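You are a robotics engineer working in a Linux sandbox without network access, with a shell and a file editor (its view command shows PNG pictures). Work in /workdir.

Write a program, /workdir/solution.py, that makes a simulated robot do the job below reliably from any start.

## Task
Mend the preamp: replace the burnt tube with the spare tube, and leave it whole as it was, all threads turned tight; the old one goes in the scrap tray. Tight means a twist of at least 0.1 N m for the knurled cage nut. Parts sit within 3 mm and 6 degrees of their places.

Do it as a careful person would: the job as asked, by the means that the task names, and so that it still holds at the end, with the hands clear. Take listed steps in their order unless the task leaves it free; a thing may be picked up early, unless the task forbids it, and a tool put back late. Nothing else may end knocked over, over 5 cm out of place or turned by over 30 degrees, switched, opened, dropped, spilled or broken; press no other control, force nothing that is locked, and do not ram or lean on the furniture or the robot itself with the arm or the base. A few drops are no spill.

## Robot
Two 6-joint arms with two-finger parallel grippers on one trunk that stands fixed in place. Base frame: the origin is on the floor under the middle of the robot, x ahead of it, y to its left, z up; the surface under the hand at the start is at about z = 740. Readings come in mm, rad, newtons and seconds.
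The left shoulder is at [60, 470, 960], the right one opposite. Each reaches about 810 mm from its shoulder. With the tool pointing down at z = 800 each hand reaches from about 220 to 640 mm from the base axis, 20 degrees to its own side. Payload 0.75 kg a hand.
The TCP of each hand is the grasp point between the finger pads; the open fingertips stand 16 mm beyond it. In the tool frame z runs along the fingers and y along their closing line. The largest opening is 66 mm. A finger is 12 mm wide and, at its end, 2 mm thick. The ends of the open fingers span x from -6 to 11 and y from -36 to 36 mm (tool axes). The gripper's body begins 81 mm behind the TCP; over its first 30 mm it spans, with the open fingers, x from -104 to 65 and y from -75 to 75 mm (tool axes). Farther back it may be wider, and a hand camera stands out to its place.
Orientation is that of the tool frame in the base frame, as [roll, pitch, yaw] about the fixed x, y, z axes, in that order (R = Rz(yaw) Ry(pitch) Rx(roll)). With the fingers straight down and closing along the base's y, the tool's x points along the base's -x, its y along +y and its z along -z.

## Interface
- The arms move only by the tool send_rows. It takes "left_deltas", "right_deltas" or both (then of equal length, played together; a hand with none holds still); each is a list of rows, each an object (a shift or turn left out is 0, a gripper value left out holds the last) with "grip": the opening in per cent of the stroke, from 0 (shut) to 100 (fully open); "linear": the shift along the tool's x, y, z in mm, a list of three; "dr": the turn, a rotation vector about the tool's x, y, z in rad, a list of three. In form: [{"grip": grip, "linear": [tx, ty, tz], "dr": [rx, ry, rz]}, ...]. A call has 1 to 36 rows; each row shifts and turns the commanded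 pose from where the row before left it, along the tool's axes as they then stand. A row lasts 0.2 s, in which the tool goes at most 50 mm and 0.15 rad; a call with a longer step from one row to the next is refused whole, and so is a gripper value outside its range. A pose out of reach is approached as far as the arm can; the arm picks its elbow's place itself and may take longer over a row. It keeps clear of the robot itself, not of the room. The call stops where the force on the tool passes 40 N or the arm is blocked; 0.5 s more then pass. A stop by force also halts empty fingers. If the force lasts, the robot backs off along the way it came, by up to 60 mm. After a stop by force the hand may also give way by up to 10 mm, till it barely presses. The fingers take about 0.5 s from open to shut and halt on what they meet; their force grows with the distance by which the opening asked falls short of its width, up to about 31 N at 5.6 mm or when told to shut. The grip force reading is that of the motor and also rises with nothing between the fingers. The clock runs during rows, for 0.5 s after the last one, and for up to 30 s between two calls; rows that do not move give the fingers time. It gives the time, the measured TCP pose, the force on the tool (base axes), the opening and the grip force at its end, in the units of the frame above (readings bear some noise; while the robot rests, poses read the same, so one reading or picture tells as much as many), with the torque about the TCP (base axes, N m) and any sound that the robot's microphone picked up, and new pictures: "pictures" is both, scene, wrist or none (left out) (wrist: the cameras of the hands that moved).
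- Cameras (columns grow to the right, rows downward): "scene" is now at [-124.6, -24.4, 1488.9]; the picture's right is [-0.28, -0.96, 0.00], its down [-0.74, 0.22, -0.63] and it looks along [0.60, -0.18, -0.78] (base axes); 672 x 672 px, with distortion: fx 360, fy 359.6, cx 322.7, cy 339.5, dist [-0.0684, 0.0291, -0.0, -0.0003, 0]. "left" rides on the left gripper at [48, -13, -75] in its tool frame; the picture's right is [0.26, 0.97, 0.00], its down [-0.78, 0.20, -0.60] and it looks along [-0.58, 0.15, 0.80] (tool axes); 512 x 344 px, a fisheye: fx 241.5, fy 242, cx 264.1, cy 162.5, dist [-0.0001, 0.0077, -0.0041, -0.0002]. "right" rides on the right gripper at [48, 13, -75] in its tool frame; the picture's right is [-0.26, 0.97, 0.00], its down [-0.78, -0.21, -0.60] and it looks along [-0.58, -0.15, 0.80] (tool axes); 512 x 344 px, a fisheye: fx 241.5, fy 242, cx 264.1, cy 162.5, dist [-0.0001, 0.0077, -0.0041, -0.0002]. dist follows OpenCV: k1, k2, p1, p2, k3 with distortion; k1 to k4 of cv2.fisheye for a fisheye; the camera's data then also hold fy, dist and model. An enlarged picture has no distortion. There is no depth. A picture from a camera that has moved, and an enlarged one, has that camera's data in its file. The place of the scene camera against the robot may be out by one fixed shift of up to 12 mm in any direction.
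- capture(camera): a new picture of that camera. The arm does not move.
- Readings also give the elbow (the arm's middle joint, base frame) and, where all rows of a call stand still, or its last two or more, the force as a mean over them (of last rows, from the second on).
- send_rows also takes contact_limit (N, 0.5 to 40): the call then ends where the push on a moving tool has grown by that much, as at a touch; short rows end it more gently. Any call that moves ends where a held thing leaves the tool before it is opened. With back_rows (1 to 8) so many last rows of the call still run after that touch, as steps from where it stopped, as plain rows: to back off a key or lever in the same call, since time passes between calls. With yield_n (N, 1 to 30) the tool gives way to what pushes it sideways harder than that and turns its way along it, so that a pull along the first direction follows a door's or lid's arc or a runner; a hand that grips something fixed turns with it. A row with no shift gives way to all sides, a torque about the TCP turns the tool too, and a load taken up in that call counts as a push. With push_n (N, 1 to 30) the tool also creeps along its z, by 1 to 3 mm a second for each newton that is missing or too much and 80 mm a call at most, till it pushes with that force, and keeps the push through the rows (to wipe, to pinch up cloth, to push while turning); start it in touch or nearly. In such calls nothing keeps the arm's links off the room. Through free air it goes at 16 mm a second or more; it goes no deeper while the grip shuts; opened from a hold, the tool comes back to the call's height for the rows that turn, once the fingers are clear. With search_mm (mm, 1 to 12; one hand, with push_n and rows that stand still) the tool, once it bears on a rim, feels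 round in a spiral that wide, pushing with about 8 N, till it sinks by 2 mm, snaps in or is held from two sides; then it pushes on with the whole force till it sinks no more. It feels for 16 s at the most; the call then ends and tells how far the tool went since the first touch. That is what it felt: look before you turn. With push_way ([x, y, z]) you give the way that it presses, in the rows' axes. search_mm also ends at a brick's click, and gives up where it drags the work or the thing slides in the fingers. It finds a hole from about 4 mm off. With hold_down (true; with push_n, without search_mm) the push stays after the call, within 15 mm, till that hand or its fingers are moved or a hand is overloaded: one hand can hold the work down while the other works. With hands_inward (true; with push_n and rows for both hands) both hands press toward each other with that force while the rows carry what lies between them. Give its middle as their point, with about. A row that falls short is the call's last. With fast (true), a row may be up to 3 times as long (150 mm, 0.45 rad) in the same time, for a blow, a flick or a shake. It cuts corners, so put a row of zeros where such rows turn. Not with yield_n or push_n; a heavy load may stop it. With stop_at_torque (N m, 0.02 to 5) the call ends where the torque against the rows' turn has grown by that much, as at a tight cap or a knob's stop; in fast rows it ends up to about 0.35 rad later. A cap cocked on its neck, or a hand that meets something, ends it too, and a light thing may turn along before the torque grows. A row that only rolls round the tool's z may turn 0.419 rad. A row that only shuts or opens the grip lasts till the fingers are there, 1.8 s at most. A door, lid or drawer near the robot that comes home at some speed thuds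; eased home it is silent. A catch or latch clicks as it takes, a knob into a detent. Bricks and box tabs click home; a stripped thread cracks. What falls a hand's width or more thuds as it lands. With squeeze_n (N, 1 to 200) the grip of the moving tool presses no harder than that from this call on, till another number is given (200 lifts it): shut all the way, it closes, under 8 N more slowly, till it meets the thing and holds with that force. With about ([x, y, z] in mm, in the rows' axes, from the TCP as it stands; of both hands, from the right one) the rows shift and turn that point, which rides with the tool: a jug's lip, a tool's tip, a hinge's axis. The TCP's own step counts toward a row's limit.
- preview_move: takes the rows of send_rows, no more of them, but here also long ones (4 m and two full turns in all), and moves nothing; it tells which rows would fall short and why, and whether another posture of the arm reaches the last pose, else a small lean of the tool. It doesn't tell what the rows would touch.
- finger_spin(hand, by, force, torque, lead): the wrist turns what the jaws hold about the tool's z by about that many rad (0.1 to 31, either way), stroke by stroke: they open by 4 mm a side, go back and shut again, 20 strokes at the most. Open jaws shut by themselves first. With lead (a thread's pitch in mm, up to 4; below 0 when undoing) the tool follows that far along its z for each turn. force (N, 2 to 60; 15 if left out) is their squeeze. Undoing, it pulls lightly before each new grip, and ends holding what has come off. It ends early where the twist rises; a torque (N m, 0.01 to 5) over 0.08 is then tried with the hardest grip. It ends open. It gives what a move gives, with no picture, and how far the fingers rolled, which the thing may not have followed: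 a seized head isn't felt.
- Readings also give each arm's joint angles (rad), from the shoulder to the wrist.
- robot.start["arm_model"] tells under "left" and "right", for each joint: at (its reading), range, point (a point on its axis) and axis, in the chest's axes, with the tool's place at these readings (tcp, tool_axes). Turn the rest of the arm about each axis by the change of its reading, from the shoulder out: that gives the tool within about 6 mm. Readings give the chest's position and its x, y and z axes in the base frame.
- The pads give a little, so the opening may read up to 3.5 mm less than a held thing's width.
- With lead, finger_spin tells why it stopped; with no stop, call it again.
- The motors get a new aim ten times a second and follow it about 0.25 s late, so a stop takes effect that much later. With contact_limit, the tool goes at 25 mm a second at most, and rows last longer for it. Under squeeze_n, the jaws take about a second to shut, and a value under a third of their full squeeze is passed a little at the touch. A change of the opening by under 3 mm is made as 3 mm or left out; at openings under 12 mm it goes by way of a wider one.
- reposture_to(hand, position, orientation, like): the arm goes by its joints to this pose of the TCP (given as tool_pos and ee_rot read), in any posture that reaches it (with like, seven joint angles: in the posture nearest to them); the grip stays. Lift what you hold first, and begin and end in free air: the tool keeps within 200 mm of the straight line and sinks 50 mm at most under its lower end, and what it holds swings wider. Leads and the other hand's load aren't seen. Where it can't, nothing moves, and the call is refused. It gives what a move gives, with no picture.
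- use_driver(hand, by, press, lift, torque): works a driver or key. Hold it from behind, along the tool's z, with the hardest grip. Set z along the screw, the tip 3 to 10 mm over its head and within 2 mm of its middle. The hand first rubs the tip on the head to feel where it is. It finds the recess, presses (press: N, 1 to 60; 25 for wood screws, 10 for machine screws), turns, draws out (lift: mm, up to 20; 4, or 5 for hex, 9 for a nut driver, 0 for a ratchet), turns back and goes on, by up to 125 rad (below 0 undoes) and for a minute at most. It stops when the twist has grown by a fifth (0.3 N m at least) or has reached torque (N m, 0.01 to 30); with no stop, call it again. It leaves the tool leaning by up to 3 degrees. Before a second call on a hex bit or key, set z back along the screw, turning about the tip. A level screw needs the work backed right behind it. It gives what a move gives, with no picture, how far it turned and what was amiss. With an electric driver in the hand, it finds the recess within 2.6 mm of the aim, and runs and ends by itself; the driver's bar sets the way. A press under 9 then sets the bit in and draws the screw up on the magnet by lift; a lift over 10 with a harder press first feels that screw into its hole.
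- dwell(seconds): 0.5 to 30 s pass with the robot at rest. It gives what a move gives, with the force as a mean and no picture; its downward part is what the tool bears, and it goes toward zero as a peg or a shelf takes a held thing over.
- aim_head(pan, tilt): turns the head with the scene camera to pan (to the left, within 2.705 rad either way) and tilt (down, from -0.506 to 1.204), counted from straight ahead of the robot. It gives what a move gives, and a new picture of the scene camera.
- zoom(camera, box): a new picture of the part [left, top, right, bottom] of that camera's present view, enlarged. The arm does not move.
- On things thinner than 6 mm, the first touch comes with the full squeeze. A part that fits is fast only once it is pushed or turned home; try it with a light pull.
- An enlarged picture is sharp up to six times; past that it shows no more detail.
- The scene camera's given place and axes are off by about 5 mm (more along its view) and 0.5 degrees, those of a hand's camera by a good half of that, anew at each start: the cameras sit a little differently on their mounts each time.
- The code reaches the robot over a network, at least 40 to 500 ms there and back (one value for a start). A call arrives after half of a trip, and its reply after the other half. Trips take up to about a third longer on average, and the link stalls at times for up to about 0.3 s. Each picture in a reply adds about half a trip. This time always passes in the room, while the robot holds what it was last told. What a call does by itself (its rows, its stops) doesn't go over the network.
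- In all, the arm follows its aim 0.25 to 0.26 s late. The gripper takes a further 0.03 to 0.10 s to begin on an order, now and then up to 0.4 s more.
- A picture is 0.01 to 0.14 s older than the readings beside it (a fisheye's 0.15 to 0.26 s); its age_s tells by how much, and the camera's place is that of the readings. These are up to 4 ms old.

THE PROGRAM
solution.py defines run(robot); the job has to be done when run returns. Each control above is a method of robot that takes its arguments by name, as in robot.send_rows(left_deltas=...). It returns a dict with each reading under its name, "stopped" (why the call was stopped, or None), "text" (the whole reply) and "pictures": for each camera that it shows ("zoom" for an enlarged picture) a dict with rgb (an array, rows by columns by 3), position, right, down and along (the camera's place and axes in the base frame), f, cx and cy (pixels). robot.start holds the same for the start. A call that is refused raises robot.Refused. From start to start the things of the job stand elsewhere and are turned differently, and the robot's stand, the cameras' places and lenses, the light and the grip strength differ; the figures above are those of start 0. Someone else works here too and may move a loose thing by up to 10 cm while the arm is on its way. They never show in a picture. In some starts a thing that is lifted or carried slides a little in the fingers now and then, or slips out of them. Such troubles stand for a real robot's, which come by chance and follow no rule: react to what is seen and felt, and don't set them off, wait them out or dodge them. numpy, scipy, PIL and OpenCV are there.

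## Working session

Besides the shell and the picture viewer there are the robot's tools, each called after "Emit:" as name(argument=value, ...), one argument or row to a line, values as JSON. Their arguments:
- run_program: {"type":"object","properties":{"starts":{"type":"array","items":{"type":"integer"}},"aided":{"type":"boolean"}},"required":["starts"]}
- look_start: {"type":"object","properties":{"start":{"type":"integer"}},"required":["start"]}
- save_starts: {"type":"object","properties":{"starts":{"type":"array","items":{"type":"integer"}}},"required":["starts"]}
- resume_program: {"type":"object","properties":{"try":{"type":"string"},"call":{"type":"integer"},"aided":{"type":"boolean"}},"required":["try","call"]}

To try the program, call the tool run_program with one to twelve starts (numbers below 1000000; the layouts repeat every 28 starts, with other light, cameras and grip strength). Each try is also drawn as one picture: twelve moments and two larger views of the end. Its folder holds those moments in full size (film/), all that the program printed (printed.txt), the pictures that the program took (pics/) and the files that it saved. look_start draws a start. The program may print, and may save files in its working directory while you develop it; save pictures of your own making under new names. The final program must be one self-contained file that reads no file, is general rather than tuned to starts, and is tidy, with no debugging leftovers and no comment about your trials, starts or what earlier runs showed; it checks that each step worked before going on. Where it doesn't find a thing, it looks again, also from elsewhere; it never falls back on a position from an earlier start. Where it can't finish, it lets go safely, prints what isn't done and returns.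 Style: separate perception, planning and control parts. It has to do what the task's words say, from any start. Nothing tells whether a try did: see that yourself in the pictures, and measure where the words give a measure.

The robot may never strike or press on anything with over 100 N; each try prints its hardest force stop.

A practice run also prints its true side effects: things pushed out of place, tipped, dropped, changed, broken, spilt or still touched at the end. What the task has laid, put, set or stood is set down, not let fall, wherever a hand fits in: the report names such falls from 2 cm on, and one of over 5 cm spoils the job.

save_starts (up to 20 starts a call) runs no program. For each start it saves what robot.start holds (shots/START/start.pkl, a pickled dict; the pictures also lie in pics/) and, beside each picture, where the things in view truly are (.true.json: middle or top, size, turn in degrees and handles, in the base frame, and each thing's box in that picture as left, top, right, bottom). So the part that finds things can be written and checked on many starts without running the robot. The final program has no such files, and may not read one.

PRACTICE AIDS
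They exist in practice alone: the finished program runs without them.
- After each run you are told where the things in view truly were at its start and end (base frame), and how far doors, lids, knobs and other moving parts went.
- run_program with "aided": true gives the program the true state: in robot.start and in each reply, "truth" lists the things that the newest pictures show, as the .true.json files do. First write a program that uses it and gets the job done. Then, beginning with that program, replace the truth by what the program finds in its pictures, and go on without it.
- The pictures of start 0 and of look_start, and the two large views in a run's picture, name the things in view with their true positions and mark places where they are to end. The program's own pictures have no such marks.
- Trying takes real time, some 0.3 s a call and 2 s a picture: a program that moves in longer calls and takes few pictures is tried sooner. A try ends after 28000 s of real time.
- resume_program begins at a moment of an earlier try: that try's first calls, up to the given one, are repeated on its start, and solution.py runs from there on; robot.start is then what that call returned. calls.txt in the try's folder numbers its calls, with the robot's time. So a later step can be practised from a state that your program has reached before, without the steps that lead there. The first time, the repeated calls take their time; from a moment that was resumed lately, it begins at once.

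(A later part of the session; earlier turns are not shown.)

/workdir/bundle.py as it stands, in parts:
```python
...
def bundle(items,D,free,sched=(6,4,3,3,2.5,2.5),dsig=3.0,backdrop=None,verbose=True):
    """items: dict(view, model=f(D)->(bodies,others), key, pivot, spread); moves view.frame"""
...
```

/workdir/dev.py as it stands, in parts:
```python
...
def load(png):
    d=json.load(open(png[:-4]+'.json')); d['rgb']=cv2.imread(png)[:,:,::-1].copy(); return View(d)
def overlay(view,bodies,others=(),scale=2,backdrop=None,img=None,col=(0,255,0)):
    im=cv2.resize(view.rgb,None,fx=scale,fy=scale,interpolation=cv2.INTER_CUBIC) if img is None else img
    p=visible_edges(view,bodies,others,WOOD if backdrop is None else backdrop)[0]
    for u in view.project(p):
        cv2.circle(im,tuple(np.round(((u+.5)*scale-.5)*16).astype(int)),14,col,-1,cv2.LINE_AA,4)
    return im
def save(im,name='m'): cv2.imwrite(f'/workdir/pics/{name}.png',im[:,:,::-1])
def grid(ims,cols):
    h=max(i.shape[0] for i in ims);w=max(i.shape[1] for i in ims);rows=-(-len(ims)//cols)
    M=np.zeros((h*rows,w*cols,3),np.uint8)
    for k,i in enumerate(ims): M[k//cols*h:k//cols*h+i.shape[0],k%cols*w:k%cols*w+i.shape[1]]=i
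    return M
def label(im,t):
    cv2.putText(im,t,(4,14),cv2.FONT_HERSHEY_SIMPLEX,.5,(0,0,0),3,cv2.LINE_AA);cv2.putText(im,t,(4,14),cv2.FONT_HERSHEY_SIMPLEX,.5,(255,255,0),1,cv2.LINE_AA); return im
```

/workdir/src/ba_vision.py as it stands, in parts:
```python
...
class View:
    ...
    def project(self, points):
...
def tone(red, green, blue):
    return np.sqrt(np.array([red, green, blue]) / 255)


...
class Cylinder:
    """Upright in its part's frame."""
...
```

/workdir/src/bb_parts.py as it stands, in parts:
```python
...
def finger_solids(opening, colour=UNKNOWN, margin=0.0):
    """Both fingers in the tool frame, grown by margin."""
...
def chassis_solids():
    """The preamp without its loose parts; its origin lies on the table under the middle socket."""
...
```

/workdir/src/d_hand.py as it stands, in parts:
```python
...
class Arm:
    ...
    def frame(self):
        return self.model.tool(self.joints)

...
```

View /workdir/pics/m.png

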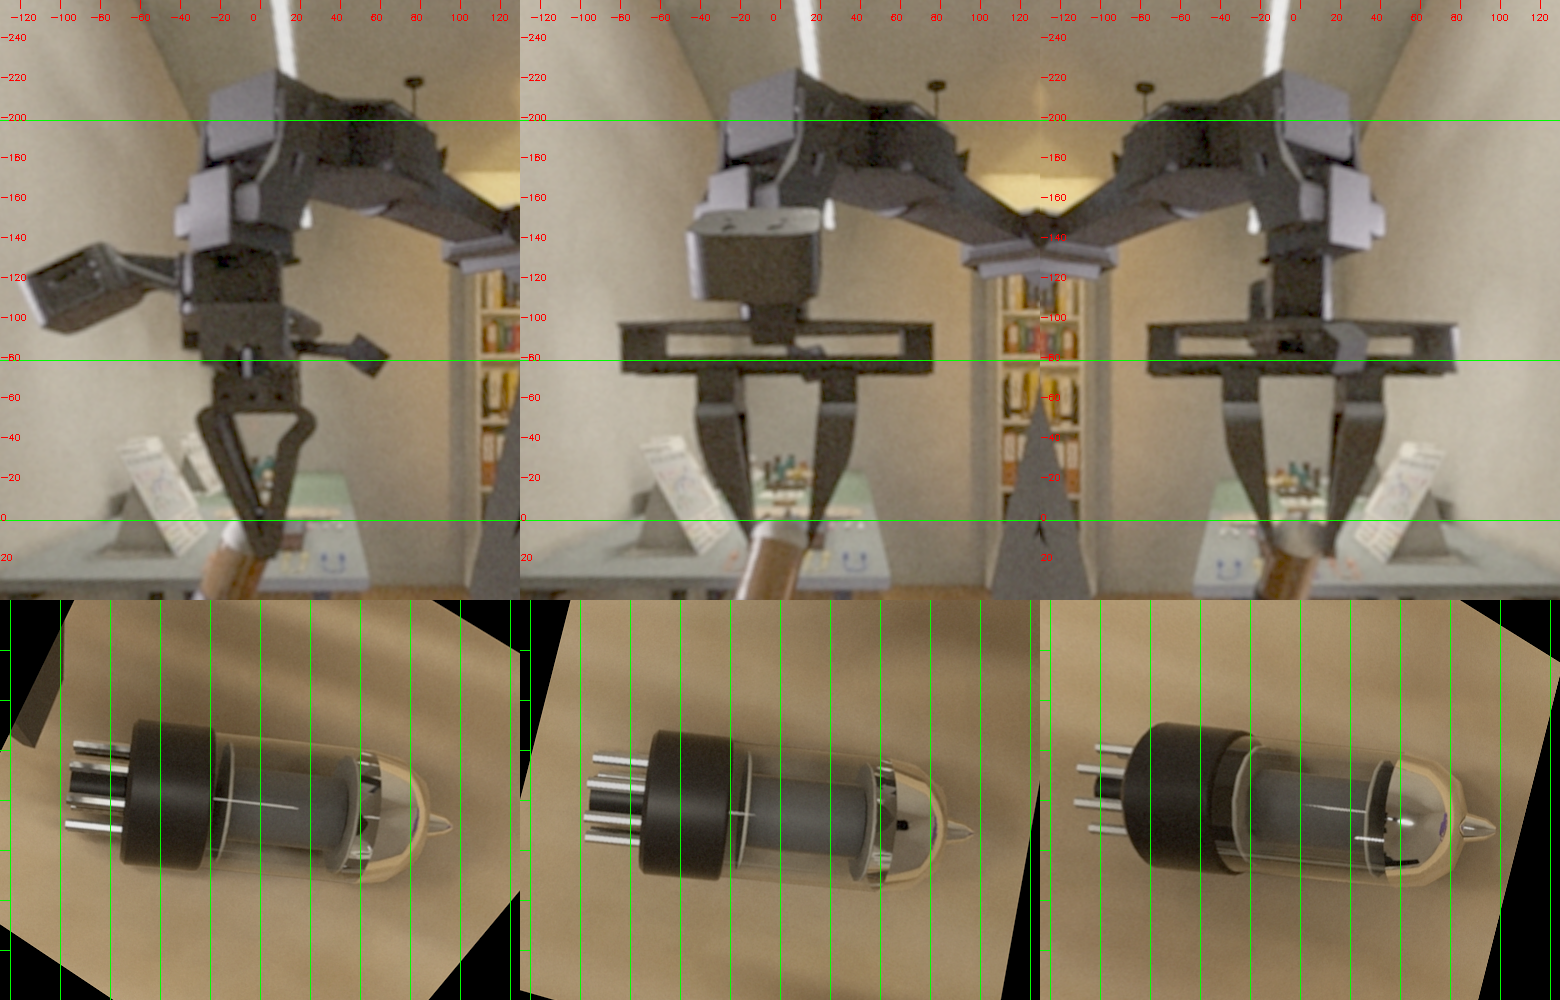

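```bash
cd /workdir
cat > t9.py <<'EOF'
from bundle import *
class O: pass
import __main__
n,link,(marks,cage,bar)=pickle.load(open('runs/019_start2/ck_pulled.pkl','rb')); P=marks[0].frame
print(P)
IVORY=tone(170,155,130); STEEL=tone(70,85,90)
def model(D,mid=False):
    s=chassis_solids()+[Cylinder(0,y,D['sr'],(40,D['st']),IVORY) for y in (-47,0,47)]
    s+=[Cylinder(0,y,D['pr'],(40,D['pt']),STEEL) for y in (-88,88)]+[Cylinder(0,y,D['ur'],(D['pt'],D['ut']),SILVER) for y in (-88,88)]
    for y in (-47,47): s+=[Cylinder(0,y,14.5,(60,79),BLACK),Cylinder(0,y,13.3,(79,121),UNKNOWN,8,weight=0)]
    return [(s,P)],[]
items=[]
for n in (242,245,249,252,256,259):
    v=pickle.load(open(f'runs/019_start2/view{n}.pkl','rb')); tool=v.frame@inv(link.hands[0].mount)
    def m(D,tool=tool): b,o=model(D); return b,[(finger_solids(66,margin=2.5),tool),cage.body]
    items.append(dict(view=v,model=m,key=n,pivot=P[:3,3]+Z*80,spread=[1,1,1,.005,.005,.005]))
for n,k in ((246,245),(253,252),(260,259)):
    v=pickle.load(open(f'runs/019_start2/view{n}.pkl','rb'))
    items.append(dict(view=v,model=model,key=k,pivot=P[:3,3]+Z*80,spread=[1,1,1,.005,.005,.005]))
D=dict(sr=17.5,st=62,pr=4.5,pt=123,ur=2.5,ut=141)
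D,tw=bundle(items,D,list(D),sched=(12,8,6,4,3,3,2.5),verbose=False)
ims=[overlay(it['view'],*it['model'](D),scale=1.5 if it['view'].fisheye else 1) for it in items]
save(grid([ims[1],ims[3],ims[5],ims[7]],2))
EOF
python3 t9.py
```

```text
[[  1.   0.   0. 457.]
 [  0.   1.   0.  60.]
 [  0.   0.   1. 740.]
 [  0.   0.   0.   1.]]
sr=16.97(0.04) st=62.25(0.37) pr=4.79(0.11) pt=119.33(0.54) ur=2.83(0.17) ut=139.41(0.57)
```

View /workdir/pics/m.png

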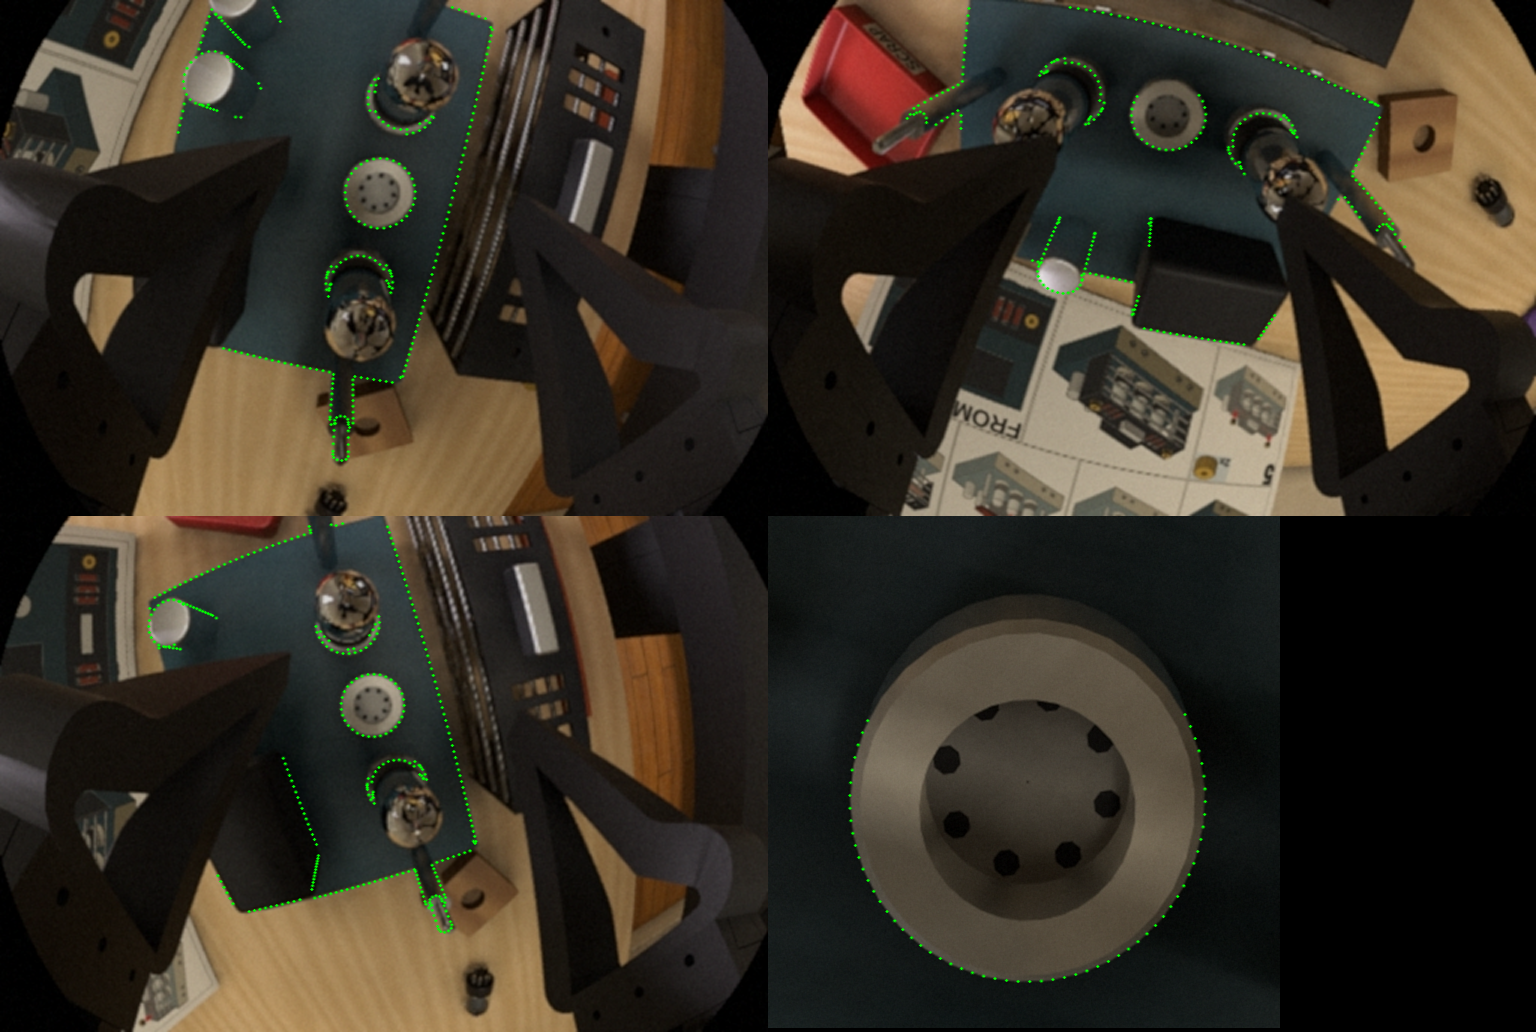

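```bash
cd /workdir && cat > t10.py <<'EOF'
from dev import *
def T(n):
    d=json.load(open(glob.glob(f'shots/{n}/pics/*scene*.true.json')[0])); return d if isinstance(d,list) else d.get('things',d)
def ortho(v,z,step=2.5):
    xs,ys=np.meshgrid(np.arange(900,100,-step),np.arange(950,-500,-step),indexing='ij')
    u=v.project(np.stack([xs,ys,0*xs+z],-1))
    return cv2.remap(v.rgb,u[...,0].astype(np.float32),u[...,1].astype(np.float32),cv2.INTER_LINEAR).astype(np.float32)+1
ims=[]
for n in (0,2,5,6,8,11):
    v=load(glob.glob(f'shots/{n}/pics/*scene.png')[0]); o=cv2.GaussianBlur(ortho(v,740),(0,0),.8)
    r,g,b=o.transpose(2,0,1); w=(g/r>.62)&(g/r<.93)&(b/r>.35)&(b/r<.8)&(r>60); w&=r>np.median(r[w])
    t=np.median(o[w],0); print(n,t,[ (x['centre'],x['yaw'],x['size']) for x in T(n) if 'leaf' in x['name']])
    q=o/t; r,g,b=q.transpose(2,0,1)
    def cm(a,lo,hi): return cv2.applyColorMap(np.uint8(np.clip((a-lo)/(hi-lo),0,1)*255),cv2.COLORMAP_TURBO)[:,:,::-1]
    ims+=[label(cm(g,0,1.3),'g 0..1.3'),label(cm(g/r,.6,1.4),'g/r .6..1.4'),label(cm(b/g,.6,1.4),'b/g .6..1.4')]
save(grid(ims,3))
EOF
python3 t10.py
```

```text
0 [247.5  191.64 131.65] []Traceback (most recent call last):
  File "/workdir/t10.py", line 15, in <module>
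    ims+=[label(cm(g,0,1.3),'g 0..1.3'),label(cm(g/r,.6,1.4),'g/r .6..1.4'),label(cm(b/g,.6,1.4),'b/g .6..1.4')]
          ~~~~~^^^^^^^^^^^^^^^^^^^^^^^^
  File "/workdir/dev.py", line 20, in label
    cv2.putText(im,t,(4,14),cv2.FONT_HERSHEY_SIMPLEX,.5,(0,0,0),3,cv2.LINE_AA);cv2.putText(im,t,(4,14),cv2.FONT_HERSHEY_SIMPLEX,.5,(255,255,0),1,cv2.LINE_AA); return im
    ~~~~~~~~~~~^^^^^^^^^^^^^^^^^^^^^^^^^^^^^^^^^^^^^^^^^^^^^^^^^^^^^^^^^^^^^^^
cv2.error: OpenCV(4.12.0) :-1: error: (-5:Bad argument) in function 'putText'
> Overload resolution failed:
>  - Layout of the output array img is incompatible with cv::Mat
>  - Expected Ptr<cv::UMat> for argument 'img'
```

View /workdir/pics/m.png

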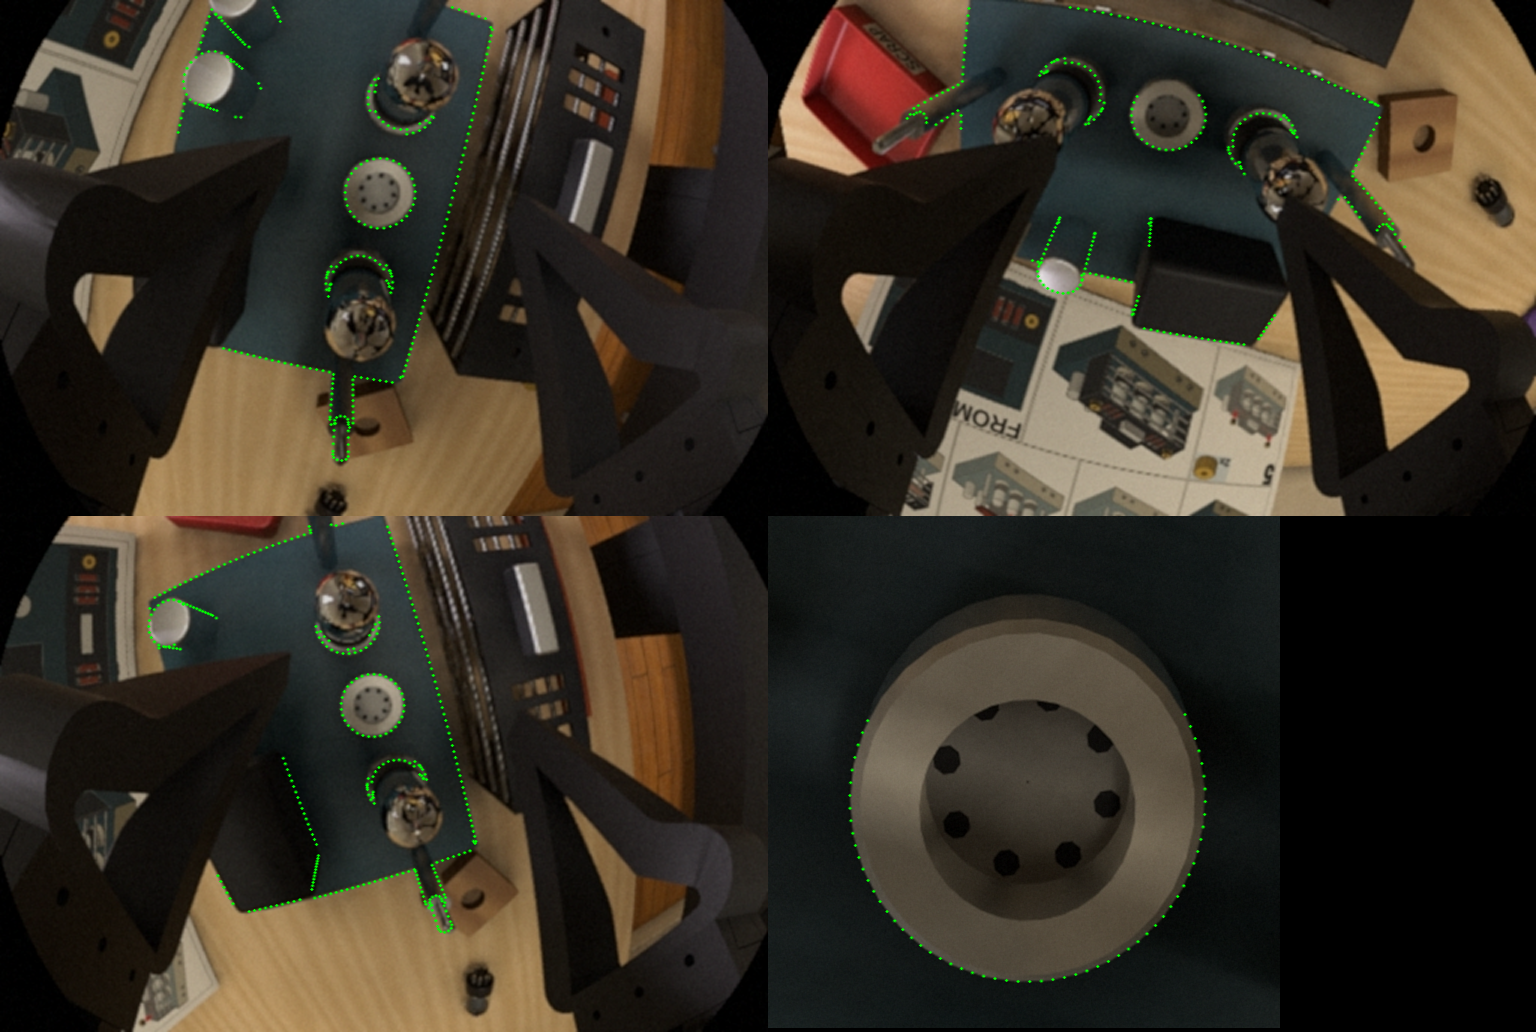

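```bash
cd /workdir && sed -i 's/cv2.COLORMAP_TURBO)\[:,:,::-1\]/cv2.COLORMAP_TURBO)[:,:,::-1].copy()/; s/(0,2,5,6,8,11)/(0,2,5,6)/' t10.py && python3 t10.py && python3 -c "
import pickle
for n in range(14):
    import json,glob
    for f in glob.glob(f'/workdir/shots/{n}/pics/*.true.json'):
        d=json.load(open(f)); d=d if isinstance(d,list) else d.get('things',d)
        l=[(x['centre'],x['yaw'],x['size']) for x in d if 'leaf' in x['name'] and 'centre' in x]
        if l: print(n,l); break
"
```

```text
0 [247.5  191.64 131.65] []
2 [206.67 167.31 111.42] []
5 [254.24 216.33 150.29] [([678.0, 165.0, 873.0], -91.0, [420.0, 193.0, 265.0])]
6 [185.42 149.2  102.06] []
1 [([717.0, 111.0, 873.0], -71.0, [420.0, 193.0, 265.0])]
3 [([733.0, 116.0, 873.0], -96.0, [420.0, 193.0, 265.0])]
5 [([678.0, 165.0, 873.0], -91.0, [420.0, 193.0, 265.0])]
7 [([693.0, 41.0, 873.0], -100.0, [420.0, 193.0, 265.0])]
8 [([752.0, 198.0, 873.0], -96.0, [420.0, 193.0, 265.0])]
10 [([699.0, 3.0, 873.0], -96.0, [420.0, 193.0, 265.0])]
11 [([660.0, 22.0, 873.0], -105.0, [420.0, 193.0, 265.0])]
```

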